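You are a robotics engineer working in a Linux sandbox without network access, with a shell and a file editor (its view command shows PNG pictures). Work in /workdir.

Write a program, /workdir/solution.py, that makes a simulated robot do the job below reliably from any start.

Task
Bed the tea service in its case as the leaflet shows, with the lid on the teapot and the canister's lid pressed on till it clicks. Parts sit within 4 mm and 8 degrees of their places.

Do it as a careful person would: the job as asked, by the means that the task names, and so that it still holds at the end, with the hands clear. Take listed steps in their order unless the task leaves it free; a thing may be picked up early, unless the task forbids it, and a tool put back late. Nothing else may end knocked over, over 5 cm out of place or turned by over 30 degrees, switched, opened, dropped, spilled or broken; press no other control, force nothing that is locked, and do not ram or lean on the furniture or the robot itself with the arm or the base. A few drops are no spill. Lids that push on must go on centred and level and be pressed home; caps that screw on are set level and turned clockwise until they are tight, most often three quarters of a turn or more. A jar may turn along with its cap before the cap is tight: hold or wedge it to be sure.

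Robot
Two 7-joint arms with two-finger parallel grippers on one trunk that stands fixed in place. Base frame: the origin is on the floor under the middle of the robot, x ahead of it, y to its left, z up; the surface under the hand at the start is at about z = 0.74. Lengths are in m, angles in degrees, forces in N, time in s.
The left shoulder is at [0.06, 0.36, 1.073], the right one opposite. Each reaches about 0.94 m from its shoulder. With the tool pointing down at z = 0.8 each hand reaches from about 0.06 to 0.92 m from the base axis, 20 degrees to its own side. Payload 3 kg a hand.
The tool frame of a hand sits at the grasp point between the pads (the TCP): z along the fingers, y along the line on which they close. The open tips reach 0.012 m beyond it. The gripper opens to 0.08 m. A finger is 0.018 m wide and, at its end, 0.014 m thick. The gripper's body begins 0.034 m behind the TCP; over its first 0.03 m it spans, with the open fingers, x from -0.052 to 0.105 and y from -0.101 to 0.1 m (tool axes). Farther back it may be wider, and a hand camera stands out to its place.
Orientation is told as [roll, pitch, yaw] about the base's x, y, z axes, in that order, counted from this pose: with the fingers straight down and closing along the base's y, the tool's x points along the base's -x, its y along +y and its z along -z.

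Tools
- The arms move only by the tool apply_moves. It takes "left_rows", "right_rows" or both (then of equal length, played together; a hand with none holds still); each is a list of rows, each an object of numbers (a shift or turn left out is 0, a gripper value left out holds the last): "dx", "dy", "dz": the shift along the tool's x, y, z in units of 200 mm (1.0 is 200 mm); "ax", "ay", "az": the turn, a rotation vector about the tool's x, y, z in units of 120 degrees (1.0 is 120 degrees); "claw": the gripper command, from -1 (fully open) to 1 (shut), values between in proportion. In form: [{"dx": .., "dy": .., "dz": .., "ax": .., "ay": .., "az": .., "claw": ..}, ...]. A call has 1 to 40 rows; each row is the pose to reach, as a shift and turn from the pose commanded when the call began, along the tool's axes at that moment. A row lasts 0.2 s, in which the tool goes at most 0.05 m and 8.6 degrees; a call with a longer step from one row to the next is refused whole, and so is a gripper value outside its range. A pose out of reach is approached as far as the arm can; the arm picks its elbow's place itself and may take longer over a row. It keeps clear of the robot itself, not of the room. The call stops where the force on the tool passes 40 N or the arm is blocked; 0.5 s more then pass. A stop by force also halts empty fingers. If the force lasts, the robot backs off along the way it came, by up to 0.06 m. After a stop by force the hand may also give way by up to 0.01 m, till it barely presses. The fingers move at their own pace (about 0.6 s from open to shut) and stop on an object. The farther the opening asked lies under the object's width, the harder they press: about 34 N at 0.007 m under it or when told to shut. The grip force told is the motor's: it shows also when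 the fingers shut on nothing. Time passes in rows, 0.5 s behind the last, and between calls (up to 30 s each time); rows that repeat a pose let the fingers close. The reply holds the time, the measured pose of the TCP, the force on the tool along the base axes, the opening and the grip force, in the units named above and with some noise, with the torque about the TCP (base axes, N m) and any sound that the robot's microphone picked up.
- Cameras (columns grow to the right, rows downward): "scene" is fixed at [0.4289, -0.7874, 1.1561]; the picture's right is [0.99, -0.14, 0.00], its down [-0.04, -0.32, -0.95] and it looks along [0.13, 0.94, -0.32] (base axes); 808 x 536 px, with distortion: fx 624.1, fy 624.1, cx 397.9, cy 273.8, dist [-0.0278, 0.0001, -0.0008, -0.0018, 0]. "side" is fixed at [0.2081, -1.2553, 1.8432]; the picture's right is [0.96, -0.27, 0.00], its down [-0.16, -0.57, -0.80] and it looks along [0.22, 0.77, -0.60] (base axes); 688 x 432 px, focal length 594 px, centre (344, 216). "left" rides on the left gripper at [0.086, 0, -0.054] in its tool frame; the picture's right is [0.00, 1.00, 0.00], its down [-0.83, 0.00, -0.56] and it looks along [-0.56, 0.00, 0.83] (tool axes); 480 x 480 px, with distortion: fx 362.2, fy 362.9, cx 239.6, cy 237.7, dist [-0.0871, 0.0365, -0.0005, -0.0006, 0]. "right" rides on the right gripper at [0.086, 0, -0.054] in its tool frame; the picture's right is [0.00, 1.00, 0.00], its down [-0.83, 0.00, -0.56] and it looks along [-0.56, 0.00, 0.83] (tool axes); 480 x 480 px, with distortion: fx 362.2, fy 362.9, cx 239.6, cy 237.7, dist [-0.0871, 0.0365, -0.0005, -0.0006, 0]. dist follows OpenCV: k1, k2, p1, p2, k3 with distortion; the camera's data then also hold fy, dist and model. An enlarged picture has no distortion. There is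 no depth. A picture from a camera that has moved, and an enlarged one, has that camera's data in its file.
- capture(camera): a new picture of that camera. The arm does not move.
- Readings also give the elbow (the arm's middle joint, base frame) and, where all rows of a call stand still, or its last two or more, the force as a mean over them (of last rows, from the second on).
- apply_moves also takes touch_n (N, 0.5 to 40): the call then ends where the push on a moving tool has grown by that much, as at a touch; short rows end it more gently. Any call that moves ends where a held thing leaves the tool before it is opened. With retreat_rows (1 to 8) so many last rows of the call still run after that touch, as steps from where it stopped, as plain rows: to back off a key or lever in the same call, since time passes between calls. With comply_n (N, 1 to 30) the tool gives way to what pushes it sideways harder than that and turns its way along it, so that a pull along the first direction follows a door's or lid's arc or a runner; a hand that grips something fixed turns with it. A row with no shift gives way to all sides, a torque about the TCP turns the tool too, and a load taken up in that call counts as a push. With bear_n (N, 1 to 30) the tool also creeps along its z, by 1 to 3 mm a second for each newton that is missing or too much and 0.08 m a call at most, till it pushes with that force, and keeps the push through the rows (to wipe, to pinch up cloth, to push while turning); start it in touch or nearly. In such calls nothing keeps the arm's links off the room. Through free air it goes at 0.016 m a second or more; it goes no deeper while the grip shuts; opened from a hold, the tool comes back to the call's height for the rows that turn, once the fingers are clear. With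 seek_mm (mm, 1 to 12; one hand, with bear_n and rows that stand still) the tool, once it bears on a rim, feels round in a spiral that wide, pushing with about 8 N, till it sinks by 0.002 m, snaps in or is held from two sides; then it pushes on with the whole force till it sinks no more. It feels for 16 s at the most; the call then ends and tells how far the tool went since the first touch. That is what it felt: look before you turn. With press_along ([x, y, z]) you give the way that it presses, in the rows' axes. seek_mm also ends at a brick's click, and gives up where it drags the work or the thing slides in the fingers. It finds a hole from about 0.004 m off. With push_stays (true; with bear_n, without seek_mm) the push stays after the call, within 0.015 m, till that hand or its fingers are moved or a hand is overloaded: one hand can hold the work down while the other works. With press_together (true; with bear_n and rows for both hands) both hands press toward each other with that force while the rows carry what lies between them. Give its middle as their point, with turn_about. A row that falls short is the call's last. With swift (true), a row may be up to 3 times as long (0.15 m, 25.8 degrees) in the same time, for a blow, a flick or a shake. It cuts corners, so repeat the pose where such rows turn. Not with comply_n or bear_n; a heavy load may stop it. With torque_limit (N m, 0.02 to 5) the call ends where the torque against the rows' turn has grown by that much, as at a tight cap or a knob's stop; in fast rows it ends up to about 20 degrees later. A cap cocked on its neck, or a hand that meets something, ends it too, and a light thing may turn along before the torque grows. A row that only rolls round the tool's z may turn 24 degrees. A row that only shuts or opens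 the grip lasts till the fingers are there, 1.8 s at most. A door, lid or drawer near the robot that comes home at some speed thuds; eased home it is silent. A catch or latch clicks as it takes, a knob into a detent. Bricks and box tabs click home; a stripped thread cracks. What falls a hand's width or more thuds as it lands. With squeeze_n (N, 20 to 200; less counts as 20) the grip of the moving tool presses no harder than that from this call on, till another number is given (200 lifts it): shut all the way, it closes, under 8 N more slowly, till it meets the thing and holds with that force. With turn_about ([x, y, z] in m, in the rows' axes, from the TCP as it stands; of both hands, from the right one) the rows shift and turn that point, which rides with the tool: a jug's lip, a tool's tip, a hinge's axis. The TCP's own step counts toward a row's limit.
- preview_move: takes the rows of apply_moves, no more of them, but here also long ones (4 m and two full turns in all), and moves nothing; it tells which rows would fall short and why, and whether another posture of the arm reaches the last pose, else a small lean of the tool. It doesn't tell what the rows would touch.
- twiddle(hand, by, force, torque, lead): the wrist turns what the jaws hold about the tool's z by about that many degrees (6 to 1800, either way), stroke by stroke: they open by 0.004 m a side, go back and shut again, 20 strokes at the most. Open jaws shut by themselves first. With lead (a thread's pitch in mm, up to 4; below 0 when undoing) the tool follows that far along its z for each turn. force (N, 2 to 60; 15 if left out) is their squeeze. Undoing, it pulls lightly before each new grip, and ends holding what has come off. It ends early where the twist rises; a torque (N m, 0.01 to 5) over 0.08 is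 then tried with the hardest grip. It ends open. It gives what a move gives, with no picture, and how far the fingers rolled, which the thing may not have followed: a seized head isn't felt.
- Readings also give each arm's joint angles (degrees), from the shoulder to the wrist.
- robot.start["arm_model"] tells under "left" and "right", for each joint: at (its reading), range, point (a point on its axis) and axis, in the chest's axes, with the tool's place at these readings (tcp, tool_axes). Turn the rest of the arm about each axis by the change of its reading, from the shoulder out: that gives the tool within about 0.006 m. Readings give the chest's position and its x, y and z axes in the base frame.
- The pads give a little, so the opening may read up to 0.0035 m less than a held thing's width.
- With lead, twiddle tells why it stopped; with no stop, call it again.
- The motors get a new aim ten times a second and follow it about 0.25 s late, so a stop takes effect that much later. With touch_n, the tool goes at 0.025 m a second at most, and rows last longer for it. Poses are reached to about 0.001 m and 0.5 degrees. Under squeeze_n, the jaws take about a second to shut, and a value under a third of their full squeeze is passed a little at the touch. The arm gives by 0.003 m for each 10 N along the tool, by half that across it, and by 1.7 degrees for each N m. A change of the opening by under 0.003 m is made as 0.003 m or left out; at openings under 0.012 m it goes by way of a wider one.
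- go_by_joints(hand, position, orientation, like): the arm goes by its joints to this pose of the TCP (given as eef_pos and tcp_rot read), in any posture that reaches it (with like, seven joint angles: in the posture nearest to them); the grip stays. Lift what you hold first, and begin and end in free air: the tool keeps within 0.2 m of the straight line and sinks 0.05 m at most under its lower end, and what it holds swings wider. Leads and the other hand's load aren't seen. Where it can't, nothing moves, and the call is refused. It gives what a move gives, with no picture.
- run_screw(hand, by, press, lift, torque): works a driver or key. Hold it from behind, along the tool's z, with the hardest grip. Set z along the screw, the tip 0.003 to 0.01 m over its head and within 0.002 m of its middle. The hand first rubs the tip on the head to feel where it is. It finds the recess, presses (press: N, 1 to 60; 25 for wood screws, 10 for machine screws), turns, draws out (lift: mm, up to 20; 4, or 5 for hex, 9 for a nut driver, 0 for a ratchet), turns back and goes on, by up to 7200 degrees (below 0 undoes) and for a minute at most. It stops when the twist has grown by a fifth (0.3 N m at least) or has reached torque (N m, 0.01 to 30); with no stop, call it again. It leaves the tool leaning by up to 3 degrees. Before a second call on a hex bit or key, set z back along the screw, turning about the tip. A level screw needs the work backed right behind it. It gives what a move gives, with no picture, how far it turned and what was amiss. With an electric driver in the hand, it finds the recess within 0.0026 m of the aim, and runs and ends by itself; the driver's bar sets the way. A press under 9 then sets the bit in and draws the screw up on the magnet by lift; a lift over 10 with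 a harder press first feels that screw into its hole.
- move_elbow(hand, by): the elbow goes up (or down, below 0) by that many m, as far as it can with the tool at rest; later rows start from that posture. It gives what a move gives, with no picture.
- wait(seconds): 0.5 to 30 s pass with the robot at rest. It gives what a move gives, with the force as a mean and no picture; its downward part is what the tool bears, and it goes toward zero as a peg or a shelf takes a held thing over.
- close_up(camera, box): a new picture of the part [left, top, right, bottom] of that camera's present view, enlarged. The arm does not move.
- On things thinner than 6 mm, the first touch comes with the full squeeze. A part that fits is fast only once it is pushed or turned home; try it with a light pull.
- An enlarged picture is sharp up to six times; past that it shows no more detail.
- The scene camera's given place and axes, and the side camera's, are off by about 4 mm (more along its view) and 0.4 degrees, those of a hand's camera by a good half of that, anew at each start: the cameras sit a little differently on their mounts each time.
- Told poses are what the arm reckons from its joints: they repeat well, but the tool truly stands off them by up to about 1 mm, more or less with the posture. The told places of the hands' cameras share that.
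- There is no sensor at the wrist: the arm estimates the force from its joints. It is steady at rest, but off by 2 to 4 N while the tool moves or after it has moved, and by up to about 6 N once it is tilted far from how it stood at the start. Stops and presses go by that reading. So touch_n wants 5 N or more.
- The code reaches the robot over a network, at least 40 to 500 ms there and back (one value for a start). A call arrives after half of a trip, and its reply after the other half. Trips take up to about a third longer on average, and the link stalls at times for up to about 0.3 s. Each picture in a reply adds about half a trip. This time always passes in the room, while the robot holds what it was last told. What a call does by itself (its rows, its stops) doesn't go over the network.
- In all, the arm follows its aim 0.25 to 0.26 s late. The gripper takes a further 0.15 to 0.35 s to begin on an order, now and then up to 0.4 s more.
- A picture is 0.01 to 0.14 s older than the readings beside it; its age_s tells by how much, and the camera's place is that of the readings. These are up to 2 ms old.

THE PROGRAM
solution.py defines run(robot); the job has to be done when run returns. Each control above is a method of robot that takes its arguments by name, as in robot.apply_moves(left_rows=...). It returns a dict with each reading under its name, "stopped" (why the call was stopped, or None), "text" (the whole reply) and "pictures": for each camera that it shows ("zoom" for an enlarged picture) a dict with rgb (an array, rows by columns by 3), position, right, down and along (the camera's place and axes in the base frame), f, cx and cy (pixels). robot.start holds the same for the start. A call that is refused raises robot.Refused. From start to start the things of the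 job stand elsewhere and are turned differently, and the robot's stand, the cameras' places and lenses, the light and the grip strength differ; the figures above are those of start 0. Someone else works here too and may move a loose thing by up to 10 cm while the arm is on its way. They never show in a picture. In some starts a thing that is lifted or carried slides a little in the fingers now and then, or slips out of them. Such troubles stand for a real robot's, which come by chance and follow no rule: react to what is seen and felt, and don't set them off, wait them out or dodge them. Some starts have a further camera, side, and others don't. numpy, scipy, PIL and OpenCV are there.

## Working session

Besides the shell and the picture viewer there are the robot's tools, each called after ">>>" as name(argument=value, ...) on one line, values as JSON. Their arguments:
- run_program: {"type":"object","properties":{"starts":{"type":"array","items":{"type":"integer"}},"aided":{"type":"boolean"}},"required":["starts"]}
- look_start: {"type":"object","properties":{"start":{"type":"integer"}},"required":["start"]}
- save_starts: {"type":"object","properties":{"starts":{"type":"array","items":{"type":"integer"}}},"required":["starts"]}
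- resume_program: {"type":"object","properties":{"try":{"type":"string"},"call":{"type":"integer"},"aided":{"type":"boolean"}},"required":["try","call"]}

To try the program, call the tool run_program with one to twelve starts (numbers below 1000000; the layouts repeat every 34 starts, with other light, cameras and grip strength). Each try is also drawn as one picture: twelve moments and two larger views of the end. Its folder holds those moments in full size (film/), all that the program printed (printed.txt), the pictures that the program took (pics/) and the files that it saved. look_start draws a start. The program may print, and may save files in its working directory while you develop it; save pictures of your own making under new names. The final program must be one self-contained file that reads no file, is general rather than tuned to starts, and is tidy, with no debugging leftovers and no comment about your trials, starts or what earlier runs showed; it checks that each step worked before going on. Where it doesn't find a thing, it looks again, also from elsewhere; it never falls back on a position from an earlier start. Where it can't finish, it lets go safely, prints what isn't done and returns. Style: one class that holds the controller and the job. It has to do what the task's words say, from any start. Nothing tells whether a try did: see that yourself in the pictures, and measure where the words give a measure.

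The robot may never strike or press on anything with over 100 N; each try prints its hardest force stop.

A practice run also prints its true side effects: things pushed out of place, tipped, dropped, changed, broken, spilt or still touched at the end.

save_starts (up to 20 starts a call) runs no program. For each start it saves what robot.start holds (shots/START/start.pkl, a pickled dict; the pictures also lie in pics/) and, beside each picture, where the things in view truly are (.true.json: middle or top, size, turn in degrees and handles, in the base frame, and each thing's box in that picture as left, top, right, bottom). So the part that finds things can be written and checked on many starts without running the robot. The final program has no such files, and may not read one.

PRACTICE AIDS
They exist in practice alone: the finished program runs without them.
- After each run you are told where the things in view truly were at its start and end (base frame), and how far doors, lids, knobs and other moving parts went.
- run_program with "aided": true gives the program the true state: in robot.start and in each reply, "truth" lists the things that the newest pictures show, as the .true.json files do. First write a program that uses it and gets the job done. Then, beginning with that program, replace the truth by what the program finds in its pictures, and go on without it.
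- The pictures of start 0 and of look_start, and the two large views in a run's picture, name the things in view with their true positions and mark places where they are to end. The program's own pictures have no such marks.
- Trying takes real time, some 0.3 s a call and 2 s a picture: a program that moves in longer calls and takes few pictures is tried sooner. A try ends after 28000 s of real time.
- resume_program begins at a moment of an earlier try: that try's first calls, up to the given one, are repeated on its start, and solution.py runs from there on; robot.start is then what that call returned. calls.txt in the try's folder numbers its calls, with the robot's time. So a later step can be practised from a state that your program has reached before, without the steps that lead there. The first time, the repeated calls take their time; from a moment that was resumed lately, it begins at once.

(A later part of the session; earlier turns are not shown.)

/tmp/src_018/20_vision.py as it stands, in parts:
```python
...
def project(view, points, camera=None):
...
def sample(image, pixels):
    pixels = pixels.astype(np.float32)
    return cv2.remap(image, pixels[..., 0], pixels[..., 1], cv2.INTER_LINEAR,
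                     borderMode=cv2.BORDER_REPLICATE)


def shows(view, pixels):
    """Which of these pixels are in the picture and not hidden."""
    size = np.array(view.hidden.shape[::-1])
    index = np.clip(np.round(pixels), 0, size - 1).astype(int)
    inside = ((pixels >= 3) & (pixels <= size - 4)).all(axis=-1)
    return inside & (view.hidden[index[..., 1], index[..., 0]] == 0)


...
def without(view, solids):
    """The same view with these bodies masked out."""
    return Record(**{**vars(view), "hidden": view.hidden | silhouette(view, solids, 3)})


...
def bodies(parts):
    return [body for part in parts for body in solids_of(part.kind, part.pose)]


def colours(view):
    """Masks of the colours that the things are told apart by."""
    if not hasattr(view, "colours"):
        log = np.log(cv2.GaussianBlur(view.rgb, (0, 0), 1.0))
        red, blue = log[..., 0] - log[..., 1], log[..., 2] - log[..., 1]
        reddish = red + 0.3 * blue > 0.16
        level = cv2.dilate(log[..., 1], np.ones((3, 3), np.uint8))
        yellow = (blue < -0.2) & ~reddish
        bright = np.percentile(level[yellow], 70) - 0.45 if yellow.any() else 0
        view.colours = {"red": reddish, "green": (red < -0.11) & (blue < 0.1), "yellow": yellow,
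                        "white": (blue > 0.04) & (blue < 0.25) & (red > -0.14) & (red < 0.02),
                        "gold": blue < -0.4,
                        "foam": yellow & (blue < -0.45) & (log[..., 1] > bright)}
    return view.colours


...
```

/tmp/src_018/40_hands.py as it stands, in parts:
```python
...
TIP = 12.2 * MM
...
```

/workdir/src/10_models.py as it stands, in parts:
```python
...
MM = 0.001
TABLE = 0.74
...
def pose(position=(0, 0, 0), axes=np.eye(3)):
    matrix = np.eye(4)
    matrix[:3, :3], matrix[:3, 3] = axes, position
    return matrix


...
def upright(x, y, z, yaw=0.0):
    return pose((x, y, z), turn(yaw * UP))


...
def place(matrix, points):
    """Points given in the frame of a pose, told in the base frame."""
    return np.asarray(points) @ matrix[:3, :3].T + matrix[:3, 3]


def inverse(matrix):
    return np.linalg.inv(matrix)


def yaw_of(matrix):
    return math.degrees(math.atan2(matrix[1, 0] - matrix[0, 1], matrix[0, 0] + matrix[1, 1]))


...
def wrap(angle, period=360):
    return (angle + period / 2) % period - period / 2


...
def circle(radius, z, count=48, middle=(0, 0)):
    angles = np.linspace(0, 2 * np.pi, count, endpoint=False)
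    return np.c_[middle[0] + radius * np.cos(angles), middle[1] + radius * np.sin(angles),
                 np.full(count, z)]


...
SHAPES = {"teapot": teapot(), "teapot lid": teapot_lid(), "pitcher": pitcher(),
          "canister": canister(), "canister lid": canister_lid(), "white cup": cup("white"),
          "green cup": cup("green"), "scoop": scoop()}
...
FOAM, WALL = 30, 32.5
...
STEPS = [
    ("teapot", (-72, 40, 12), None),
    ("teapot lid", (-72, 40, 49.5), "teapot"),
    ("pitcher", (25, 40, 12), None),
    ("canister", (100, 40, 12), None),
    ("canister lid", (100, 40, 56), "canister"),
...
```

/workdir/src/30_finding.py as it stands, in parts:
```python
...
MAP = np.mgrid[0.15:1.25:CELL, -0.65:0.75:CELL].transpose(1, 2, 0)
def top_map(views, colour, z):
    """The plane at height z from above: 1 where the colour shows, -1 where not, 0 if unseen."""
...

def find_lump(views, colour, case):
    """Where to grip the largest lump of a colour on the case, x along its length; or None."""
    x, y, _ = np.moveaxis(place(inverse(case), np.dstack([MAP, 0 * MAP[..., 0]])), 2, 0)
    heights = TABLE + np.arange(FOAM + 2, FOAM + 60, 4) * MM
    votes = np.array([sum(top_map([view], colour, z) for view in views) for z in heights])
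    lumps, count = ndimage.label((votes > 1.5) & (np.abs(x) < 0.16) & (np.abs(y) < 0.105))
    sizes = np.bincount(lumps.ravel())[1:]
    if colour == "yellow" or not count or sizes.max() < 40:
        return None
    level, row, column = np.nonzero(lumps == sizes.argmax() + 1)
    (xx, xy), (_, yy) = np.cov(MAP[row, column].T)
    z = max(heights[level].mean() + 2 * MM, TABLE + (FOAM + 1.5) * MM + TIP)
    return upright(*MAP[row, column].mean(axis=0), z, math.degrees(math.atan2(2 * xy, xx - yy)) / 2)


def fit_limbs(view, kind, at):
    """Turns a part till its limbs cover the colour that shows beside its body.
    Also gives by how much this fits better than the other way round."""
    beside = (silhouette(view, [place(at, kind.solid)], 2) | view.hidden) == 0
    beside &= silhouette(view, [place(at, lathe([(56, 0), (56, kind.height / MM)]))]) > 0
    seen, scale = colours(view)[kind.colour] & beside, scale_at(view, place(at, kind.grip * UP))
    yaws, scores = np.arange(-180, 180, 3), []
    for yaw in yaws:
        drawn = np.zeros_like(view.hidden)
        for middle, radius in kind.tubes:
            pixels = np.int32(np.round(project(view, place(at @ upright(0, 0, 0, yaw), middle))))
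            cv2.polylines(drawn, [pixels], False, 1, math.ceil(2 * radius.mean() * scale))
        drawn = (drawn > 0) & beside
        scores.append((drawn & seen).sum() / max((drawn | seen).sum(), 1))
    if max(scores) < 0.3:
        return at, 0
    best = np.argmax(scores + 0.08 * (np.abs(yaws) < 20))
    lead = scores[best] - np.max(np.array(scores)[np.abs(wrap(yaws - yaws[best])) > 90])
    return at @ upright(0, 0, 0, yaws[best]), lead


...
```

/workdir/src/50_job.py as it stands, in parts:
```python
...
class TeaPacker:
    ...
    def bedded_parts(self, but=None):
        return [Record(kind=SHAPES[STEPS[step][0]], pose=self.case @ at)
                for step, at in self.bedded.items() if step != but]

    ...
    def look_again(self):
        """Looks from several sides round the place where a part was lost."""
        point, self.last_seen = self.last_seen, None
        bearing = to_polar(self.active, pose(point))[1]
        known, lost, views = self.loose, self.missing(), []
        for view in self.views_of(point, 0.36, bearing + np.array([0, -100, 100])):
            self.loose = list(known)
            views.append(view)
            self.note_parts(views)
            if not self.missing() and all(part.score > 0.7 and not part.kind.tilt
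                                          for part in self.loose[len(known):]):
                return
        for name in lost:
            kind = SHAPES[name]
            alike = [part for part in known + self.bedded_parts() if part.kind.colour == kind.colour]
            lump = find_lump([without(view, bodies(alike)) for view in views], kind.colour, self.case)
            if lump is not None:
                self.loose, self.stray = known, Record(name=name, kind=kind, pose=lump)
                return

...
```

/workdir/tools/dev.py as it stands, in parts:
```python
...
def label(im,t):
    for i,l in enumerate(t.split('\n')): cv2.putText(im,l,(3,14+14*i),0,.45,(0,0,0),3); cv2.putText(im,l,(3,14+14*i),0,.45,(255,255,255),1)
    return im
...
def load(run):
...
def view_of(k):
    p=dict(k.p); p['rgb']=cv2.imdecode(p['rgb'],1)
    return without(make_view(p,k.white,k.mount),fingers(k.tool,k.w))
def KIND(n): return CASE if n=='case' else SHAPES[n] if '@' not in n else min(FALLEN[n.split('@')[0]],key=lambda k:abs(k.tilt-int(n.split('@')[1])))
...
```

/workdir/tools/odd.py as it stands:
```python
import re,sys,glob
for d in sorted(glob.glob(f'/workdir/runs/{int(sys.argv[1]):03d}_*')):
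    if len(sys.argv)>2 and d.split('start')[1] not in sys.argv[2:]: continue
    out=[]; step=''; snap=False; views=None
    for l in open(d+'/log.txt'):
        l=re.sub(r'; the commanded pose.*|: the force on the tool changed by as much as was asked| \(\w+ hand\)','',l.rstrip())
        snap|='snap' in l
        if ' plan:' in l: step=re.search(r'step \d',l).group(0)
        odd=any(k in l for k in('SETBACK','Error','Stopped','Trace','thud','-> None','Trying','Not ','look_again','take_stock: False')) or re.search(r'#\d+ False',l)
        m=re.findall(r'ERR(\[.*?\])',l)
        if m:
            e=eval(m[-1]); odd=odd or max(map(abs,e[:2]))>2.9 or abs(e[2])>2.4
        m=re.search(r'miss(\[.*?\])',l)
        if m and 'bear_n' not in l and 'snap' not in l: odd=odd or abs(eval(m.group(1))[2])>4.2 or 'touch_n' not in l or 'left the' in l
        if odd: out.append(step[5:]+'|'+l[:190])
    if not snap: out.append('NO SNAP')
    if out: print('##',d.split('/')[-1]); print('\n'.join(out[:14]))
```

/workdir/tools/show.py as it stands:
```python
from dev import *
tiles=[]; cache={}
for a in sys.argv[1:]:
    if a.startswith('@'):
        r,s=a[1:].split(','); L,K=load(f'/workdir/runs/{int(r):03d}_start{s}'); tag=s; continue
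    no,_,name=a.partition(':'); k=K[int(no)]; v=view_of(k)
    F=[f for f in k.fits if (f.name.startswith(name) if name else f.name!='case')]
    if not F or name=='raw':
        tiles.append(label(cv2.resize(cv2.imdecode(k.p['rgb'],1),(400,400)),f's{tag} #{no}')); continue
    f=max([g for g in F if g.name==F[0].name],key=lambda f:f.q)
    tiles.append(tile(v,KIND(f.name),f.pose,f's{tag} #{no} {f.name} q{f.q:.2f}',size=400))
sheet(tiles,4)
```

>>> run_program(starts=[1,2,3,4,5,6], aided=true)

```text
start 1: the program ran to its end; ended at 551 s after 319 calls; force stops 1, the hardest at 40 N; side effects: none; picture: runs/019_start1/film.png
truly, at the start (base frame, m): tea service case middle [0.505, 0.115, 0.756], turned -1.0 degrees; clay teapot middle [0.769, 0.171, 0.762], turned -94.0 degrees; clay teapot lid middle [0.773, -0.085, 0.751], turned -59.0 degrees; celadon pitcher middle [0.696, -0.275, 0.768], turned 142.0 degrees; tasting cup middle [0.526, 0.282, 0.758], turned 139.0 degrees; tasting cup middle [0.506, -0.041, 0.758], turned 112.0 degrees; tasting cup middle [0.306, -0.046, 0.758], turned 167.0 degrees; tasting cup middle [0.521, 0.372, 0.758], turned 85.0 degrees; sealed tea canister middle [0.605, -0.266, 0.766], turned -85.0 degrees; bamboo scoop middle [0.726, 0.063, 0.748], turned -91.0 degrees; tea canister lid middle [0.627, 0.373, 0.746], turned 66.0 degrees
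truly, at the end (base frame, m): tea service case middle [0.498, 0.102, 0.756], turned -4.0 degrees; clay teapot middle [0.429, 0.148, 0.774], turned -5.0 degrees; clay teapot lid middle [0.429, 0.149, 0.8], turned 58.0 degrees; celadon pitcher middle [0.526, 0.141, 0.78], turned -101.0 degrees; tasting cup middle [0.552, 0.054, 0.77], turned 107.0 degrees; tasting cup middle [0.443, 0.062, 0.77], turned -173.0 degrees; tasting cup middle [0.497, 0.057, 0.77], turned 22.0 degrees; tasting cup middle [0.388, 0.065, 0.77], turned 81.0 degrees; sealed tea canister middle [0.601, 0.136, 0.778], turned -134.0 degrees; bamboo scoop middle [0.608, 0.055, 0.771], turned 176.0 degrees; tea canister lid middle [0.601, 0.136, 0.803], turned 61.0 degrees
Trying again: the teapot was let go by the experiment
93 Trying fish_out teapot #17 [430.8, 160.2, 790.6] y-2.7 t0.0 off ([-1.0, 3.0, 17.0], 0, 1.0)
Trying again: the green cup is not where it was
Trying again: the green cup was let go by the experiment
363 Trying fish_out green cup #72 [504.9, 67.8, 794.5] y-6.2 t0.0 off ([-5.0, -4.0, 22.0], 20, 91.0)
Trying again: the white cup was let go by the experiment
458 Trying fish_out white cup #86 [569.6, 73.1, 801.6] y85.8 t0.0 off ([-0.0, -1.0, 14.0], 0, -165.0)

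start 2: the program ran to its end; ended at 654 s after 362 calls; force stops 0; side effects: none; picture: runs/019_start2/film.png
truly, at the start (base frame, m): tea service case middle [0.543, 0.332, 0.756], turned 92.0 degrees; clay teapot middle [0.765, 0.505, 0.762], turned 163.0 degrees; clay teapot lid middle [0.767, -0.125, 0.751], turned 74.0 degrees; celadon pitcher middle [0.782, 0.003, 0.768], turned 58.0 degrees; tasting cup middle [0.597, 0.089, 0.758], turned -38.0 degrees; tasting cup middle [0.699, -0.089, 0.758], turned 157.0 degrees; tasting cup middle [0.817, 0.224, 0.758], turned -63.0 degrees; tasting cup middle [0.854, 0.087, 0.758], turned 113.0 degrees; sealed tea canister middle [0.577, -0.081, 0.766], turned 119.0 degrees; bamboo scoop middle [0.898, 0.35, 0.748], turned -138.0 degrees; tea canister lid middle [0.765, 0.344, 0.746], turned 175.0 degrees
truly, at the end (base frame, m): tea service case middle [0.542, 0.331, 0.756], turned 93.0 degrees; clay teapot middle [0.505, 0.255, 0.774], turned 94.0 degrees; clay teapot lid middle [0.505, 0.257, 0.8], turned 86.0 degrees; celadon pitcher middle [0.501, 0.354, 0.78], turned 167.0 degrees; tasting cup middle [0.592, 0.225, 0.77], turned -21.0 degrees; tasting cup middle [0.586, 0.334, 0.77], turned -162.0 degrees; tasting cup middle [0.589, 0.279, 0.77], turned -105.0 degrees; tasting cup middle [0.584, 0.39, 0.77], turned -37.0 degrees; sealed tea canister middle [0.497, 0.429, 0.778], turned 137.0 degrees; bamboo scoop middle [0.577, 0.445, 0.771], turned -87.0 degrees; tea canister lid middle [0.497, 0.429, 0.803], turned 133.0 degrees
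Trying again: the teapot lid was let go by the experiment
126 Trying fish_out teapot lid #22 [473.4, 290.2, 788.3] y-88.3 t0.0 off ([0.0, -3.0, 7.0], 0, 120.0)
Trying again: the green cup was let go by the experiment
389 Trying fish_out green cup #70 [586.6, 331.9, 791.3] y63.0 t0.0 off ([-0.0, -1.0, 21.0], 0, 170.0)
Trying again: the white cup was let go by the experiment
497 Trying fish_out white cup #88 [587.5, 392.3, 789.3] y-81.6 t0.0 off ([4.0, 4.0, 13.0], 44, -170.0)

start 3: the program ran to its end; ended at 643 s after 345 calls; force stops 0; side effects: none; picture: runs/019_start3/film.png
truly, at the start (base frame, m): tea service case middle [0.44, -0.055, 0.756], turned -96.0 degrees; clay teapot middle [0.405, 0.274, 0.762], turned 156.0 degrees; clay teapot lid middle [0.58, -0.409, 0.751], turned 167.0 degrees; celadon pitcher middle [0.552, -0.31, 0.768], turned -5.0 degrees; tasting cup middle [0.688, 0.261, 0.758], turned -142.0 degrees; tasting cup middle [0.47, -0.348, 0.758], turned -165.0 degrees; tasting cup middle [0.662, -0.188, 0.758], turned 128.0 degrees; tasting cup middle [0.605, 0.377, 0.758], turned -165.0 degrees; sealed tea canister middle [0.632, 0.02, 0.766], turned -105.0 degrees; bamboo scoop middle [0.758, 0.075, 0.748], turned 72.0 degrees; tea canister lid middle [0.593, 0.269, 0.746], turned -152.0 degrees
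truly, at the end (base frame, m): tea service case middle [0.44, -0.056, 0.756], turned -96.0 degrees; clay teapot middle [0.488, 0.013, 0.774], turned -96.0 degrees; clay teapot lid middle [0.488, 0.012, 0.8], turned -177.0 degrees; celadon pitcher middle [0.477, -0.085, 0.78], turned 34.0 degrees; tasting cup middle [0.407, 0.057, 0.77], turned -148.0 degrees; tasting cup middle [0.401, 0.002, 0.77], turned -156.0 degrees; tasting cup middle [0.395, -0.053, 0.77], turned -178.0 degrees; tasting cup middle [0.39, -0.107, 0.77], turned -158.0 degrees; sealed tea canister middle [0.47, -0.16, 0.778], turned -156.0 degrees; bamboo scoop middle [0.388, -0.162, 0.771], turned 84.0 degrees; tea canister lid middle [0.47, -0.16, 0.803], turned 157.0 degrees
Trying again: the teapot was let go by the experiment
103 Trying fish_out teapot #16 [511.5, 41.0, 797.1] y82.0 t0.0 off ([-0.0, -1.0, 5.0], 0, -96.0)
Trying again: the teapot slipped out of the fingers
Trying again: the teapot lid was let go by the experiment
304 Trying fish_out teapot lid #42 [458.5, 51.7, 786.8] y86.7 t0.0 off ([-1.0, -2.0, 6.0], 0, -169.0)
Trying again: the white cup was let go by the experiment
479 Trying fish_out white cup #74 [435.6, 71.3, 802.0] y-88.2 t0.0 off ([-0.0, 1.0, 14.0], 0, -171.0)

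start 4: the program ran to its end; ended at 530 s after 296 calls; force stops 0; side effects: none; picture: runs/019_start4/film.png
truly, at the start (base frame, m): tea service case middle [0.522, 0.066, 0.756], turned 116.0 degrees; clay teapot middle [0.495, 0.303, 0.762], turned -10.0 degrees; clay teapot lid middle [0.516, -0.27, 0.751], turned 13.0 degrees; celadon pitcher middle [0.815, -0.248, 0.768], turned -144.0 degrees; tasting cup middle [0.751, 0.164, 0.758], turned 7.0 degrees; tasting cup middle [0.396, -0.206, 0.758], turned -105.0 degrees; tasting cup middle [0.601, -0.19, 0.758], turned 142.0 degrees; tasting cup middle [0.73, 0.459, 0.758], turned -116.0 degrees; sealed tea canister middle [0.732, 0.032, 0.766], turned -3.0 degrees; bamboo scoop middle [0.747, -0.109, 0.748], turned 172.0 degrees; tea canister lid middle [0.793, 0.294, 0.746], turned -24.0 degrees
truly, at the end (base frame, m): tea service case middle [0.522, 0.067, 0.756], turned 116.0 degrees; clay teapot middle [0.519, -0.017, 0.774], turned 115.0 degrees; clay teapot lid middle [0.519, -0.016, 0.8], turned 145.0 degrees; celadon pitcher middle [0.476, 0.071, 0.78], turned -120.0 degrees; tasting cup middle [0.538, 0.138, 0.77], turned -11.0 degrees; tasting cup middle [0.586, 0.039, 0.77], turned -78.0 degrees; tasting cup middle [0.562, 0.089, 0.77], turned -177.0 degrees; tasting cup middle [0.611, -0.01, 0.77], turned -120.0 degrees; sealed tea canister middle [0.444, 0.139, 0.778], turned 8.0 degrees; bamboo scoop middle [0.509, 0.185, 0.771], turned -64.0 degrees; tea canister lid middle [0.444, 0.139, 0.803], turned -119.0 degrees
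Trying again: the teapot was let go by the experiment
95 Trying fish_out teapot #16 [516.2, -17.6, 792.7] y-68.2 t0.0 off ([0.0, 1.0, 13.0], 28, 112.0)
Trying again: the teapot lid was let go by the experiment
Trying again: the pitcher was let go by the experiment
259 Trying fish_out pitcher #43 [512.2, 65.3, 805.1] y11.5 t0.0 off ([-1.0, 1.0, 7.0], 0, -104.0)

start 5: the program ran to its end; ended at 707 s after 375 calls; force stops 0; side effects: none; picture: runs/019_start5/film.png
truly, at the start (base frame, m): tea service case middle [0.59, 0.0, 0.756], turned -90.0 degrees; clay teapot middle [0.799, 0.306, 0.762], turned -125.0 degrees; clay teapot lid middle [0.75, -0.281, 0.751], turned 6.0 degrees; celadon pitcher middle [0.666, -0.326, 0.768], turned 40.0 degrees; tasting cup middle [0.652, 0.282, 0.758], turned 21.0 degrees; tasting cup middle [0.458, -0.396, 0.758], turned -174.0 degrees; tasting cup middle [0.422, -0.264, 0.758], turned 177.0 degrees; tasting cup middle [0.411, 0.15, 0.758], turned 92.0 degrees; sealed tea canister middle [0.757, -0.079, 0.766], turned -138.0 degrees; bamboo scoop middle [0.632, -0.241, 0.748], turned -70.0 degrees; tea canister lid middle [0.741, 0.207, 0.746], turned -178.0 degrees
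truly, at the end (base frame, m): tea service case middle [0.591, -0.002, 0.756], turned -90.0 degrees; clay teapot middle [0.63, 0.071, 0.774], turned -89.0 degrees; clay teapot lid middle [0.63, 0.071, 0.8], turned 108.0 degrees; celadon pitcher middle [0.631, -0.026, 0.78], turned -87.0 degrees; tasting cup middle [0.546, 0.107, 0.77], turned 51.0 degrees; tasting cup middle [0.547, -0.004, 0.77], turned -114.0 degrees; tasting cup middle [0.546, 0.051, 0.77], turned -168.0 degrees; tasting cup middle [0.547, -0.059, 0.77], turned 68.0 degrees; sealed tea canister middle [0.631, -0.101, 0.778], turned -78.0 degrees; bamboo scoop middle [0.552, -0.114, 0.771], turned -90.0 degrees; tea canister lid middle [0.631, -0.101, 0.803], turned 166.0 degrees
Trying again: the teapot lid was let go by the experiment
Trying again: the pitcher was let go by the experiment
231 Trying fish_out pitcher #38 [623.8, -25.9, 794.7] y0.2 t0.0 off ([-1.0, -1.0, 11.0], 54, 39.0)
Trying again: the canister lid is not where it was
Trying again: the white cup was let go by the experiment
560 Trying fish_out white cup #95 [543.8, -52.5, 790.0] y-68.1 t0.0 off ([-3.0, 7.0, 14.0], 45, 66.0)

start 6: the program ran to its end; ended at 1396 s after 598 calls; force stops 0; side effects: none; picture: runs/019_start6/film.png
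truly, at the start (base frame, m): tea service case middle [0.587, 0.017, 0.756], turned -174.0 degrees; clay teapot middle [0.573, 0.222, 0.762], turned -17.0 degrees; clay teapot lid middle [0.696, -0.136, 0.751], turned 45.0 degrees; celadon pitcher middle [0.899, -0.365, 0.768], turned -55.0 degrees; tasting cup middle [0.892, 0.14, 0.758], turned 120.0 degrees; tasting cup middle [0.798, -0.15, 0.758], turned -76.0 degrees; tasting cup middle [0.483, -0.269, 0.758], turned -33.0 degrees; tasting cup middle [0.761, 0.356, 0.758], turned -178.0 degrees; sealed tea canister middle [0.753, -0.315, 0.766], turned 74.0 degrees; bamboo scoop middle [0.797, 0.07, 0.748], turned -4.0 degrees; tea canister lid middle [0.778, 0.226, 0.746], turned -119.0 degrees
truly, at the end (base frame, m): tea service case middle [0.588, 0.019, 0.756], turned -174.0 degrees; clay teapot middle [0.665, -0.012, 0.774], turned -173.0 degrees; clay teapot lid middle [0.665, -0.012, 0.8], turned 6.0 degrees; celadon pitcher middle [0.569, -0.024, 0.78], turned -166.0 degrees; tasting cup middle [0.527, 0.057, 0.77], turned -78.0 degrees; tasting cup middle [0.636, 0.07, 0.77], turned 58.0 degrees; tasting cup middle [0.581, 0.063, 0.77], turned -49.0 degrees; tasting cup middle [0.691, 0.076, 0.77], turned 4.0 degrees; sealed tea canister middle [0.539, -0.179, 0.766], turned 90.0 degrees; bamboo scoop middle [0.472, 0.045, 0.771], turned 6.0 degrees; tea canister lid middle [0.778, 0.226, 0.746], turned -119.0 degrees
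Trying again: the canister was let go by the experiment
220 Trying fish_out canister #38 [473.5, -30.5, 793.9] y-56.4 t0.0 off ([-20.0, -13.0, -2.0], 0, 51.0)
Trying again: the canister is not between the fingers
248 Trying fish_out canister #41 [488.1, -28.9, 797.3] y-39.3 t0.0 off ([-12.0, -18.0, 1.0], 0, 57.0)
Trying again: the canister is not between the fingers
Trying again: the white cup is not where it was
Trying again: the white cup slipped out of the fingers
Trying again: the green cup slipped out of the fingers
813 Trying fish_out canister #115 [522.2, -34.5, 796.1] y44.5 t0.0 off None
Trying again: the green cup was let go by the experiment
906 Trying fish_out green cup #125 [636.4, 67.5, 787.3] y5.9 t0.0 off None
Trying again: the green cup slipped out of the fingers
Trying again: the green cup was let go by the experiment
1220 Trying fish_out green cup #171 [596.6, 41.3, 802.3] y56.9 t0.0 off ([1.0, 0.0, 14.0], 0, 46.0)
Not done: the canister is not in its place.
Not done: the canister lid is not in its place.
```

```bash
cd /workdir && grep -n "ok=False" runs/019_start1/log.txt | cut -c1-330 | grep -v "as much as was asked"; grep -n -A8 "Trying fish" runs/019_start1/log.txt | cut -c1-210 | head -40; python tools/odd.py 19 6 | cut -c1-200
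```

```text
15:112 play: left ok=False miss[-0.4, 0.2, 17.8] F[0.0, 0.8, -0.7] w0.0568 {'touch_n': 7.0} stops so far: 1, the hardest at 40 N stopped in row 16 (left hand): the force on the tool passed its limit at 40 N (the readings are from after the stop); the commanded pose is now the measured one
13:93 Trying fish_out teapot #17 [430.8, 160.2, 790.6] y-2.7 t0.0 off ([-1.0, 3.0, 17.0], 0, 1.0)
14-108 follow_held: #18 False teapot q0.13 t0.1 chg[0.6, -0.1, 0.2] ERR[-3.4, 0.9, 26.6] tt0 dy-44 TRUEIN[-3.0, -1.0, 18.0] w0.0568
15-112 play: left ok=False miss[-0.4, 0.2, 17.8] F[0.0, 0.8, -0.7] w0.0568 {'touch_n': 7.0} stops so far: 1, the hardest at 40 N stopped in row 16 (left hand): the force on the tool passed its limit at 40 N (th
16-123 look_again: #20 missing [] last ('teapot', 0.88, '[393.8, 329.9, 740.0] y38.7 t0.0', ' ERR[0.8, -0.1, -0.5] tt0 dy-0')
17-132 read_heading: #21 lead 0.20 ERR[1.3, -0.1, -0.5] tt0 dy-0
18-132 plan: == step 0 teapot at [394.3, 329.9, 740.0] y38.8 t0.0 -> left cost 0.6 polar [0.34, -5.14, 0.77, 48.98, 0.0, 0.0] spot False
19-134 follow_part: #22 True teapot q0.81 sh1.00 d[0.1, 0.2, 0.0] t0.0 ERR[1.3, 0.1, -0.5] tt0 dy-0
20-139 follow_part: #23 True teapot q0.84 sh0.92 d[-0.3, 0.5, 0.0] t0.0 ERR[3.0, -0.1, -0.5] tt0 dy1
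21-142 follow_held: #24 True teapot q0.84 t0.7 chg[1.6, 0.3, -0.5] ERR[2.4, 0.3, 0.1] tt0 dy1 TRUEIN[2.0, -0.0, 8.0] w0.0577
--
110:363 Trying fish_out green cup #72 [504.9, 67.8, 794.5] y-6.2 t0.0 off ([-5.0, -4.0, 22.0], 20, 91.0)
111-384 follow_held: #73 False green cup q0.00 t0.4 chg[0.0, 0.0, -0.0] ERR[13.1, 12.5, 18.2] tt1 TRUEIN[0.0, -18.0, 14.0] w0.0049
112-388 play: left ok=False miss[0.6, 0.0, 10.4] F[0.2, -1.1, 2.5] w0.0049 {'touch_n': 7.0} stops so far: 1, the hardest at 40 N stopped in row 18 (left hand): the force on the tool changed by as much as was as
113-393 look_again: #74 missing [] last ('green cup', 0.77, '[488.8, -110.1, 740.0] y0.0 t0.0', ' ERR[-1.2, -0.1, -0.5] tt0')
114-393 plan: == step 7 green cup at [488.8, -110.1, 740.0] y0.0 t0.0 -> right cost 1.0 polar [0.5, 30.23, 0.77, -0.23, 0.0, 0.0] spot False
115-403 follow_part: #75 True green cup q0.99 sh1.00 d[-0.4, 1.1, 0.0] t0.0 ERR[0.3, -1.0, -0.5] tt0
116-408 follow_part: #76 True green cup q0.86 sh1.00 d[0.1, -0.3, 0.0] t0.0 ERR[-0.2, -1.1, -0.5] tt0
117-411 follow_held: #77 True green cup q0.72 t0.3 chg[-1.7, 0.1, 0.1] ERR[0.3, 1.3, -1.2] tt1 TRUEIN[-0.0, -0.0, 15.0] w0.0423
118-414 follow_held: #78 True green cup q0.80 t0.3 chg[0.4, 0.6, -0.2] ERR[0.2, 0.2, -0.8] tt1 TRUEIN[-1.0, 0.0, 16.0] w0.0423
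--
132:458 Trying fish_out white cup #86 [569.6, 73.1, 801.6] y85.8 t0.0 off ([-0.0, -1.0, 14.0], 0, -165.0)
133-481 follow_held: #87 False white cup q0.17 t0.4 chg[-6.2, 2.5, 0.2] ERR[-2.0, -0.8, 18.1] tt0 TRUEIN[-2.0, -0.0, 14.0] w0.0418
134-485 play: right ok=False miss[0.5, 0.4, 10.5] F[1.0, -1.3, -1.8] w0.0418 {'touch_n': 7.0} stops so far: 1, the hardest at 40 N stopped in row 18 (right hand): the force on the tool changed by as much as was
135-490 look_again: #88 missing [] last ('white cup', 0.92, '[511.5, -88.6, 740.0] y0.0 t0.0', ' ERR[-0.5, -0.6, -0.5] tt0')
136-490 plan: == step 8 white cup at [511.5, -88.6, 740.0] y0.0 t0.0 -> right cost 1.0 polar [0.53, 31.0, 0.77, -1.0, 0.0, 0.0] spot False
137-493 follow_part: #89 True white cup q0.97 sh1.00 d[-0.4, 0.6, 0.0] t0.0 ERR[0.2, -0.3, -0.5] tt0
138-498 follow_part: #90 True white cup q0.84 sh1.00 d[0.0, -0.3, 0.0] t0.0 ERR[0.2, -0.7, -0.5] tt0
139-501 follow_held: #91 True white cup q0.81 t0.1 chg[-1.3, 0.2, 0.2] ERR[-0.4, 0.1, 0.2] tt0 TRUEIN[-1.0, -0.0, 17.0] w0.0418
140-504 follow_held: #92 True white cup q0.85 t0.1 chg[0.3, 0.5, 0.2] ERR[-0.2, 0.3, -0.4] tt0 TRUEIN[-0.0, 0.0, 16.0] w0.0418
## 019_start6
3|206 #35 SETBACK canister q0.92 sh0.81 d[-0.5, -0.5, 1.3] t0.1 ERR[-0.5, -0.4, 0.7] tt0 | None
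3|Trying again: the canister was let go by the experiment
3|220 look_again: #38 missing ['canister'] last ('green cup', 0.71, '[796.7, -148.4, 740.0] y-0.0 t0.0', ' ERR[-1.3, 1.6, -0.5] tt0')
3|220 Trying fish_out canister #38 [473.5, -30.5, 793.9] y-56.4 t0.0 off ([-20.0, -13.0, -2.0], 0, 51.0)
3|233 #38 SETBACK canister q0.92 sh0.81 d[-0.5, -0.5, 1.3] t0.1 ERR[258.5, -298.4, 55.7] tt0 | None
3|Trying again: the canister is not between the fingers
3|248 look_again: #41 missing ['canister'] last ('green cup', 0.71, '[796.7, -148.4, 740.0] y-0.0 t0.0', ' ERR[-1.3, 1.6, -0.5] tt0')
3|248 Trying fish_out canister #41 [488.1, -28.9, 797.3] y-39.3 t0.0 off ([-12.0, -18.0, 1.0], 0, 57.0)
3|261 #41 SETBACK canister q0.92 sh0.81 d[-0.5, -0.5, 1.3] t0.1 ERR[252.5, -304.4, 55.7] tt0 | None
3|Trying again: the canister is not between the fingers
3|286 take_stock: False views4 case [586.0, 18.0, 740.0] y-174.0 t0.0 leaflet [986.0, 26.0, 740.0] y-90.0 t0.0 white cup:0.91 white cup:0.76 canister lid:0.96 green cup:0.68 green cup:0.68 sco
3|292 take_stock: False views5 case [586.0, 18.0, 740.0] y-174.0 t0.0 leaflet [986.0, 26.0, 740.0] y-90.0 t0.0 white cup:0.91 canister lid:0.81 white cup:0.76 green cup:0.68 green cup:0.68 sco
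3|299 take_stock: False views6 case [586.0, 18.0, 740.0] y-174.0 t0.0 leaflet [986.0, 26.0, 740.0] y-90.0 t0.0 white cup:0.91 canister lid:0.81 white cup:0.76 green cup:0.68 green cup:0.70 sco
3|312 take_stock: False views7 case [586.0, 18.0, 740.0] y-174.0 t0.0 leaflet [986.0, 30.0, 740.0] y-90.0 t0.0 canister lid:0.91 white cup:0.80 white cup:0.76 green cup:0.68 green cup:0.68 sco
```

```bash
cd /workdir/tools && python show.py @19,6 36:raw 37:raw 38:raw 113:raw @19,1 70:raw 71:raw 72:raw 17:raw
```

```text
(no output)
```

View /workdir/view/m.png

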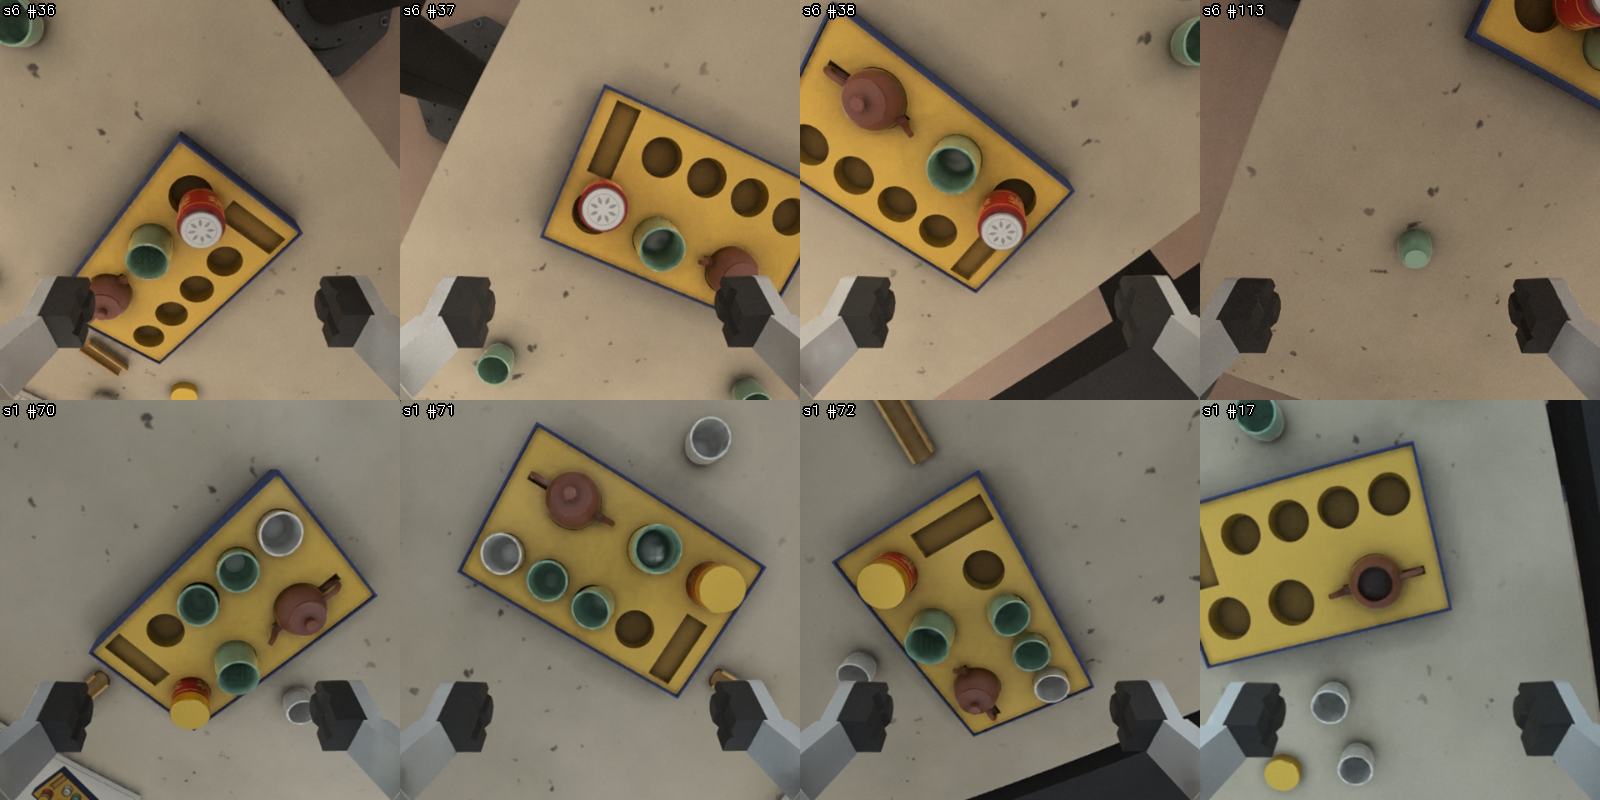

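```bash
cd /workdir && grep -n -B4 -A2 "slipped" runs/019_start6/log.txt | cut -c1-220; grep -n -B5 "slipped" runs/019_start3/log.txt | cut -c1-220
```

```text
95-643 plan: == step 5 white cup at [847.5, 308.1, 740.0] y0.0 t0.0 -> left cost 1.1 polar [0.79, -3.77, 0.77, 3.77, 0.0, 0.0] spot False
96-652 follow_part: #93 True white cup q1.00 sh1.00 d[-0.2, -0.2, 0.0] t0.0 ERR[-0.7, -0.2, -0.5] tt0
97-658 follow_part: #94 True white cup q0.91 sh1.00 d[0.3, 0.3, 0.0] t0.0 ERR[-0.9, -0.3, -0.5] tt0
98-662 #94 SETBACK white cup q0.91 sh1.00 d[0.3, 0.3, 0.0] t0.0 ERR[-0.9, -0.3, -0.5] tt0 | stopped in row 4 (left hand): the held thing left the tool; the commanded pose is now the measured one
99:Trying again: the white cup slipped out of the fingers
100-682 look_again: #97 missing ['canister'] last ('white cup@63', 0.94, '[881.9, 313.1, 740.0] y-170.2 t0.0', ' ERR[2.5, 0.0, 4.2] tt63 dy1')
101-682 plan: == step 5 white cup at [891.5, 140.3, 740.0] y-0.0 t0.0 -> left cost 15.0 polar [0.86, -14.8, 0.78, -120.2, 0.0, 30.0] spot [660.0, 210.0, 740.0] y90.0 t0.0
--
122-782 plan: == step 6 green cup at [798.7, -149.1, 740.0] y0.0 t0.0 -> right cost 1.1 polar [0.77, 15.93, 0.77, 29.07, 0.0, 0.0] spot False
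123-786 follow_part: #111 True green cup q0.98 sh1.00 d[0.2, 0.0, 0.0] t0.0 ERR[-0.6, -0.3, -0.5] tt0
124-791 follow_part: #112 True green cup q0.90 sh1.00 d[0.4, -0.1, 0.0] t0.0 ERR[-0.8, -0.1, -0.5] tt0
125-795 #112 SETBACK green cup q0.90 sh1.00 d[0.4, -0.1, 0.0] t0.0 ERR[-0.8, -0.1, -0.5] tt0 | stopped in row 4 (left hand): the held thing left the tool; the commanded pose is now the measured one
126:Trying again: the green cup slipped out of the fingers
127-813 look_again: #115 missing ['canister', 'green cup'] last ('green cup', 0.68, '[798.7, -149.1, 740.0] y0.0 t0.0', '')
128-813 Trying fish_out canister #115 [522.2, -34.5, 796.1] y44.5 t0.0 off None
--
147-964 plan: == step 6 green cup@63 at [539.3, 234.3, 740.0] y-25.6 t0.0 -> left cost 1.3 polar [0.5, -14.7, 0.77, 34.08, 0.0, 0.0] spot False
148-971 follow_part: #130 True green cup@63 q0.80 sh1.00 d[0.4, 0.1, 0.0] t0.0
149-977 follow_part: #131 True green cup@63 q0.86 sh1.00 d[0.2, -0.2, 0.0] t0.0
150-981 #131 SETBACK green cup@63 q0.86 sh1.00 d[0.2, -0.2, 0.0] t0.0 | stopped in row 4 (left hand): the held thing left the tool; the commanded pose is now the measured one
151:Trying again: the green cup slipped out of the fingers
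152-999 take_stock: True views4 case [586.0, 18.0, 740.0] y-174.0 t0.0 leaflet [982.0, 26.0, 740.0] y-87.0 t0.0 green cup@63:0.81 canister:0.81 canister lid:0.97 white cup:0.68 scoop:0.75 green cup@180:0.76 missing []
153-1021 calibrate: right [-1.5, 1.7, -1.7] [0.05, -0.05, 0.06] case [587.7, 18.4, 740.0] y-173.7 t0.0 q[1.0, 1.0, 1.0]
16-142 read_heading: #19 lead 0.18 ERR[0.5, 0.3, -0.5] tt0 dy-0
17-142 plan: == step 0 teapot at [510.5, 180.3, 740.0] y-60.0 t0.0 -> right cost 0.4 polar [0.7, 50.18, 0.77, -15.21, 0.0, 0.0] spot False
18-153 follow_part: #20 True teapot q0.84 sh1.00 d[0.3, -0.3, 0.0] t0.0 ERR[0.9, 0.0, -0.5] tt0 dy0
19-158 follow_part: #21 True teapot q0.83 sh0.72 d[0.4, 0.8, 0.0] t0.0 ERR[0.9, 2.0, -0.5] tt0 dy-0
20-161 #21 SETBACK teapot q0.83 sh0.72 d[0.4, 0.8, 0.0] t0.0 ERR[0.9, 2.0, -0.5] tt0 dy-0 | stopped in row 4 (right hand): the held thing left the tool; the commanded pose is now the measured one
21:Trying again: the teapot slipped out of the fingers
```

```bash
cd /workdir/tools && cat > t_lump.py <<'EOF'
from dev import *
TN = {'teapot': 'clay teapot', 'teapot lid': 'clay teapot lid', 'pitcher': 'celadon pitcher', 'canister': 'sealed tea canister', 'canister lid': 'tea canister lid', 'scoop': 'bamboo scoop', 'white cup': 'tasting cup', 'green cup': 'tasting cup'}
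def states(runs):
  for run in runs:
    for d in sorted(glob.glob(f'/workdir/runs/{int(run):03d}_*')):
        L,K=load(d)
        for i,e in enumerate(L):
            if e[0]!='state': continue
            _,no,case,missing,bedded,loose,leaflet=e
            n=0
            for f in L[i+2:]:
                if f[0]=='look': n+=1
                if f[0]=='state' or f[0]=='enter' and f[1] in('plan','read_heading','follow_held','take_stock') or n==3: break
            parts=[Record(kind=SHAPES[STEPS[s][0]],pose=case@at) for s,at in bedded.items()]+[Record(kind=KIND(k),pose=p) for k,p in loose]
            yield Record(d=d[14:],no=no,case=case,missing=missing,parts=parts,looks=[K[no+j] for j in range(n) if no+j in K],bedded=bedded)
if __name__=='__main__':
  for s in states(sys.argv[1:]):
    if len(s.looks)<2: continue
    views=[view_of(k) for k in s.looks]
    for name in set(s.missing):
        r=find_lump(views,SHAPES[name],s.case,s.parts)
        T=[t for k in s.looks for t in k.truth if t['name']==TN[name]]
        T=[t for t in T if t['centre'][2]>.7685 and all(np.linalg.norm(p.pose[:2,3]-t['centre'][:2])>.004 or p.kind.colour!=SHAPES[name].colour or name=='teapot lid' for p in s.parts)]
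        if r is None: print(s.d,s.no,name,'none', 'MISSED '+str(T[0]['centre'])+str(T[0]['tilt']) if T else ''); continue
        t=min(T,key=lambda t:np.linalg.norm(r[:3,3]-t['centre'])) if T else None
        print(s.d,s.no,name,(np.round((r[:3,3]-t['centre'])*1000),t['centre'][2],t['tilt'],round(wrap(yaw_of(r)-t['yaw'],180)) if name in('teapot','scoop') else '') if t else 'FALSE')
EOF
cd /workdir && python - <<'EOF'
import re
def sub(path, old, new):
    s=open(path).read(); assert s.count(old)==1, (path, old, s.count(old)); open(path,'w').write(s.replace(old,new))
F='src/30_finding.py'; J='src/50_job.py'
s=open(F).read(); a=s.index('def find_lump'); b=s.index('def fit_limbs')
s=s[:a]+'''def find_lump(views, kind, case, others):
    """Where to grip a part that lies anyhow on the case, x along its length; None if it does not
    show there. It is known by the space that has its colour from several sides."""
    if kind.colour == "yellow":
        return None
    views = [without(view, bodies(part for part in others if part.kind.colour == kind.colour))
             for view in views]
    x, y, _ = np.moveaxis(place(inverse(case), np.dstack([MAP, 0 * MAP[..., 0]])), 2, 0)
    heights = TABLE + np.arange(FOAM + 2, FOAM + 60, 4) * MM
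    colour = "red or white" if kind is SHAPES["canister"] else kind.colour
    votes = np.array([sum(top_map([view], colour, z) for view in views) for z in heights])
    lumps, count = ndimage.label((votes > 1.5) & (np.abs(x) < 0.16) & (np.abs(y) < 0.105))
    sizes = np.bincount(lumps.ravel())[1:]
    if not count or sizes.max() < 40:
        return None
    level, row, column = np.nonzero(lumps == sizes.argmax() + 1)
    (xx, xy), (_, yy) = np.cov(MAP[row, column].T)
    z = max(heights[level].mean() - 4 * MM, TABLE + (FOAM + 1.5) * MM + TIP)
    return upright(*MAP[row, column].mean(axis=0), z, math.degrees(math.atan2(2 * xy, xx - yy)) / 2)


'''+s[b:]
open(F,'w').write(s)
sub('src/20_vision.py','''        view.colours = {"red": reddish, "green": (red < -0.11) & (blue < 0.1), "yellow": yellow,
                        "white": (blue > 0.04) & (blue < 0.25) & (red > -0.14) & (red < 0.02),
                        "gold": blue < -0.4,
''','''        white = (blue > 0.04) & (blue < 0.25) & (red > -0.14) & (red < 0.02)
        view.colours = {"red": reddish, "green": (red < -0.11) & (blue < 0.1), "yellow": yellow,
                        "white": white, "red or white": reddish | white, "gold": blue < -0.4,
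''')
sub(J,'''            kind = SHAPES[name]
            alike = [part for part in known + self.bedded_parts() if part.kind.colour == kind.colour]
            lump = find_lump([without(view, bodies(alike)) for view in views], kind.colour, self.case)
            if lump is not None:
                self.loose, self.stray = known, Record(name=name, kind=kind, pose=lump)
''','''            lump = find_lump(views, SHAPES[name], self.case, known + self.bedded_parts())
            if lump is not None:
                self.loose, self.stray = known, Record(name=name, kind=SHAPES[name], pose=lump)
''')
EOF
cd tools; OMP_NUM_THREADS=1 python t_lump.py 19
```

```text
019_start1 15 teapot (array([-1.,  3., 11.]), 0.774, 0, -4)
019_start1 19 teapot none 
019_start1 70 green cup (array([-5., -4., 16.]), 0.773, 20, '')
019_start1 84 white cup (array([-0., -1.,  8.]), 0.788, 0, '')
019_start2 20 teapot lid (array([ 0., -3.,  3.]), 0.781, 0, '')
019_start2 68 green cup (array([-0., -1., 15.]), 0.77, 0, '')
019_start2 86 white cup (array([4., 4., 8.]), 0.776, 44, '')
019_start2 90 white cup none MISSED [0.587, 0.333, 0.77]0
019_start3 14 teapot (array([-0., -1., -1.]), 0.792, 0, -2)
019_start3 22 teapot none 
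019_start3 40 teapot lid (array([-1., -2.,  3.]), 0.781, 0, '')
019_start3 72 white cup (array([-0.,  1.,  8.]), 0.788, 0, '')
019_start4 14 teapot (array([0., 1., 7.]), 0.78, 28, 0)
019_start4 29 teapot lid none 
019_start4 41 pitcher (array([-1.,  1.,  1.]), 0.798, 0, '')
019_start5 20 teapot lid none 
019_start5 36 pitcher (array([-1., -1.,  5.]), 0.784, 54, '')
019_start5 40 pitcher none 
019_start5 60 canister lid none 
019_start5 93 white cup (array([-3.,  7.,  8.]), 0.776, 45, '')
019_start5 97 white cup none MISSED [0.547, -0.003, 0.77]0
019_start6 36 canister (array([-1., -2., -3.]), 0.796, 0, '')
019_start6 39 canister (array([-1., -2., -3.]), 0.796, 0, '')
019_start6 90 white cup none 
019_start6 90 canister none MISSED [0.519, -0.016, 0.796]0
019_start6 95 white cup none 
019_start6 95 canister none MISSED [0.519, -0.016, 0.796]0
019_start6 102 white cup none 
019_start6 102 canister none MISSED [0.519, -0.016, 0.796]0
019_start6 113 green cup none 
019_start6 113 canister FALSE
019_start6 117 green cup none 
019_start6 117 canister none 
019_start6 123 green cup FALSE
019_start6 127 green cup none 
019_start6 158 green cup none MISSED [0.691, 0.076, 0.77]0
019_start6 169 green cup (array([1., 0., 8.]), 0.788, 0, '')
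```

```bash
cd /workdir/tools && cat > t_yel.py <<'EOF'
from dev import *
for run in sys.argv[1:]:
  for d in sorted(glob.glob(f'/workdir/runs/{int(run):03d}_*')):
    L,K=load(d)
    ks=[k for k in K.values() if any(f.name=='scoop' and f.spread!='held' and f.pose[2,3]>.755 for f in k.fits) and any(f.name=='case' for f in k.fits)]
    if not ks: continue
    k=ks[-1]; v=view_of(k); case=[f for f in k.fits if f.name=='case'][-1].pose
    log=np.log(cv2.GaussianBlur(v.rgb,(0,0),1.)); img=np.dstack([log[...,0]-log[...,1],log[...,2]-log[...,1],log[...,1]])
    def at(P):
        px=project(v,place(case,np.array(P)*MM)); ok=shows(v,px)
        return sample(img,px[ok][None])[0] if ok.any() else np.full((1,3),np.nan)
    foam=at([(88,y,30) for y in range(-80,0,5)]+[(134,y,30) for y in range(-80,0,5)])
    lid=at(circle(12,68.5,12,(100,40))); sc=at([(112+x,y,24) for y in range(-65,-15,5) for x in(-4,0,4)])
    f=np.median(foam,0); fm=lambda a:' '.join(f'{x:6.2f}' for x in a)
    print(d[-7:],'foam',fm(f[:2]),'sd',fm(foam.std(0)),'| lid',fm(np.median(lid,0)-f),'| scoop',fm(np.median(sc,0)-f))
EOF
OMP_NUM_THREADS=1 python t_yel.py 19 13
```

```text
_start1 foam   0.15  -0.54 sd   0.01   0.02   0.04 | lid  -0.01  -0.14   0.03 | scoop   0.03   0.23  -0.44
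_start2 foam   0.15  -0.52 sd   0.01   0.03   0.05 | lid  -0.01  -0.15   0.01 | scoop   0.02   0.22  -0.40
_start3 foam   0.15  -0.56 sd   0.01   0.03   0.08 | lid  -0.04  -0.02   0.39 | scoop   0.03   0.28  -0.51
_start4 foam   0.16  -0.55 sd   0.01   0.04   0.07 | lid   0.01  -0.06  -0.02 | scoop   0.03   0.23  -0.50
_start5 foam   0.16  -0.55 sd   0.01   0.03   0.06 | lid  -0.02  -0.06   0.13 | scoop   0.03   0.24  -0.42
_start6 foam   0.16  -0.59 sd   0.01   0.02   0.05 | lid  -0.13   0.58  -0.41 | scoop   0.02   0.27  -0.45
start23 foam   0.16  -0.57 sd   0.01   0.03   0.06 | lid  -0.01  -0.15   0.01 | scoop   0.02   0.24  -0.47
start24 foam   0.16  -0.62 sd   0.01   0.03   0.04 | lid  -0.02   0.01   0.03 | scoop   0.04   0.27  -0.47
start25 foam   0.16  -0.57 sd   0.01   0.03   0.07 | lid  -0.01  -0.03   0.12 | scoop   0.03   0.25  -0.38
start27 foam   0.17  -0.57 sd   0.01   0.02   0.05 | lid  -0.02  -0.12   0.01 | scoop   0.03   0.28  -0.46
start30 foam   0.17  -0.60 sd   0.01   0.04   0.09 | lid  -0.04  -0.09   0.20 | scoop   0.02   0.24  -0.48
start31 foam   0.16  -0.58 sd   0.01   0.04   0.05 | lid  -0.05  -0.01   0.25 | scoop   0.02   0.25  -0.45
start32 foam   0.16  -0.58 sd   0.01   0.03   0.05 | lid  -0.01  -0.04   0.05 | scoop   0.02   0.25  -0.45
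start33 foam   0.15  -0.63 sd   0.01   0.03   0.07 | lid  -0.03  -0.05   0.16 | scoop   0.04   0.28  -0.52
start44 foam   0.16  -0.54 sd   0.01   0.03   0.08 | lid  -0.03  -0.07   0.21 | scoop   0.02   0.23  -0.44
start47 foam   0.16  -0.54 sd   0.01   0.03   0.07 | lid  -0.03  -0.04   0.21 | scoop   0.02   0.25  -0.41
start48 foam   0.16  -0.54 sd   0.01   0.03   0.07 | lid  -0.00  -0.16   0.03 | scoop   0.02   0.26  -0.44
start51 foam   0.15  -0.53 sd   0.01   0.03   0.06 | lid  -0.04  -0.06   0.28 | scoop   0.02   0.25  -0.47
```

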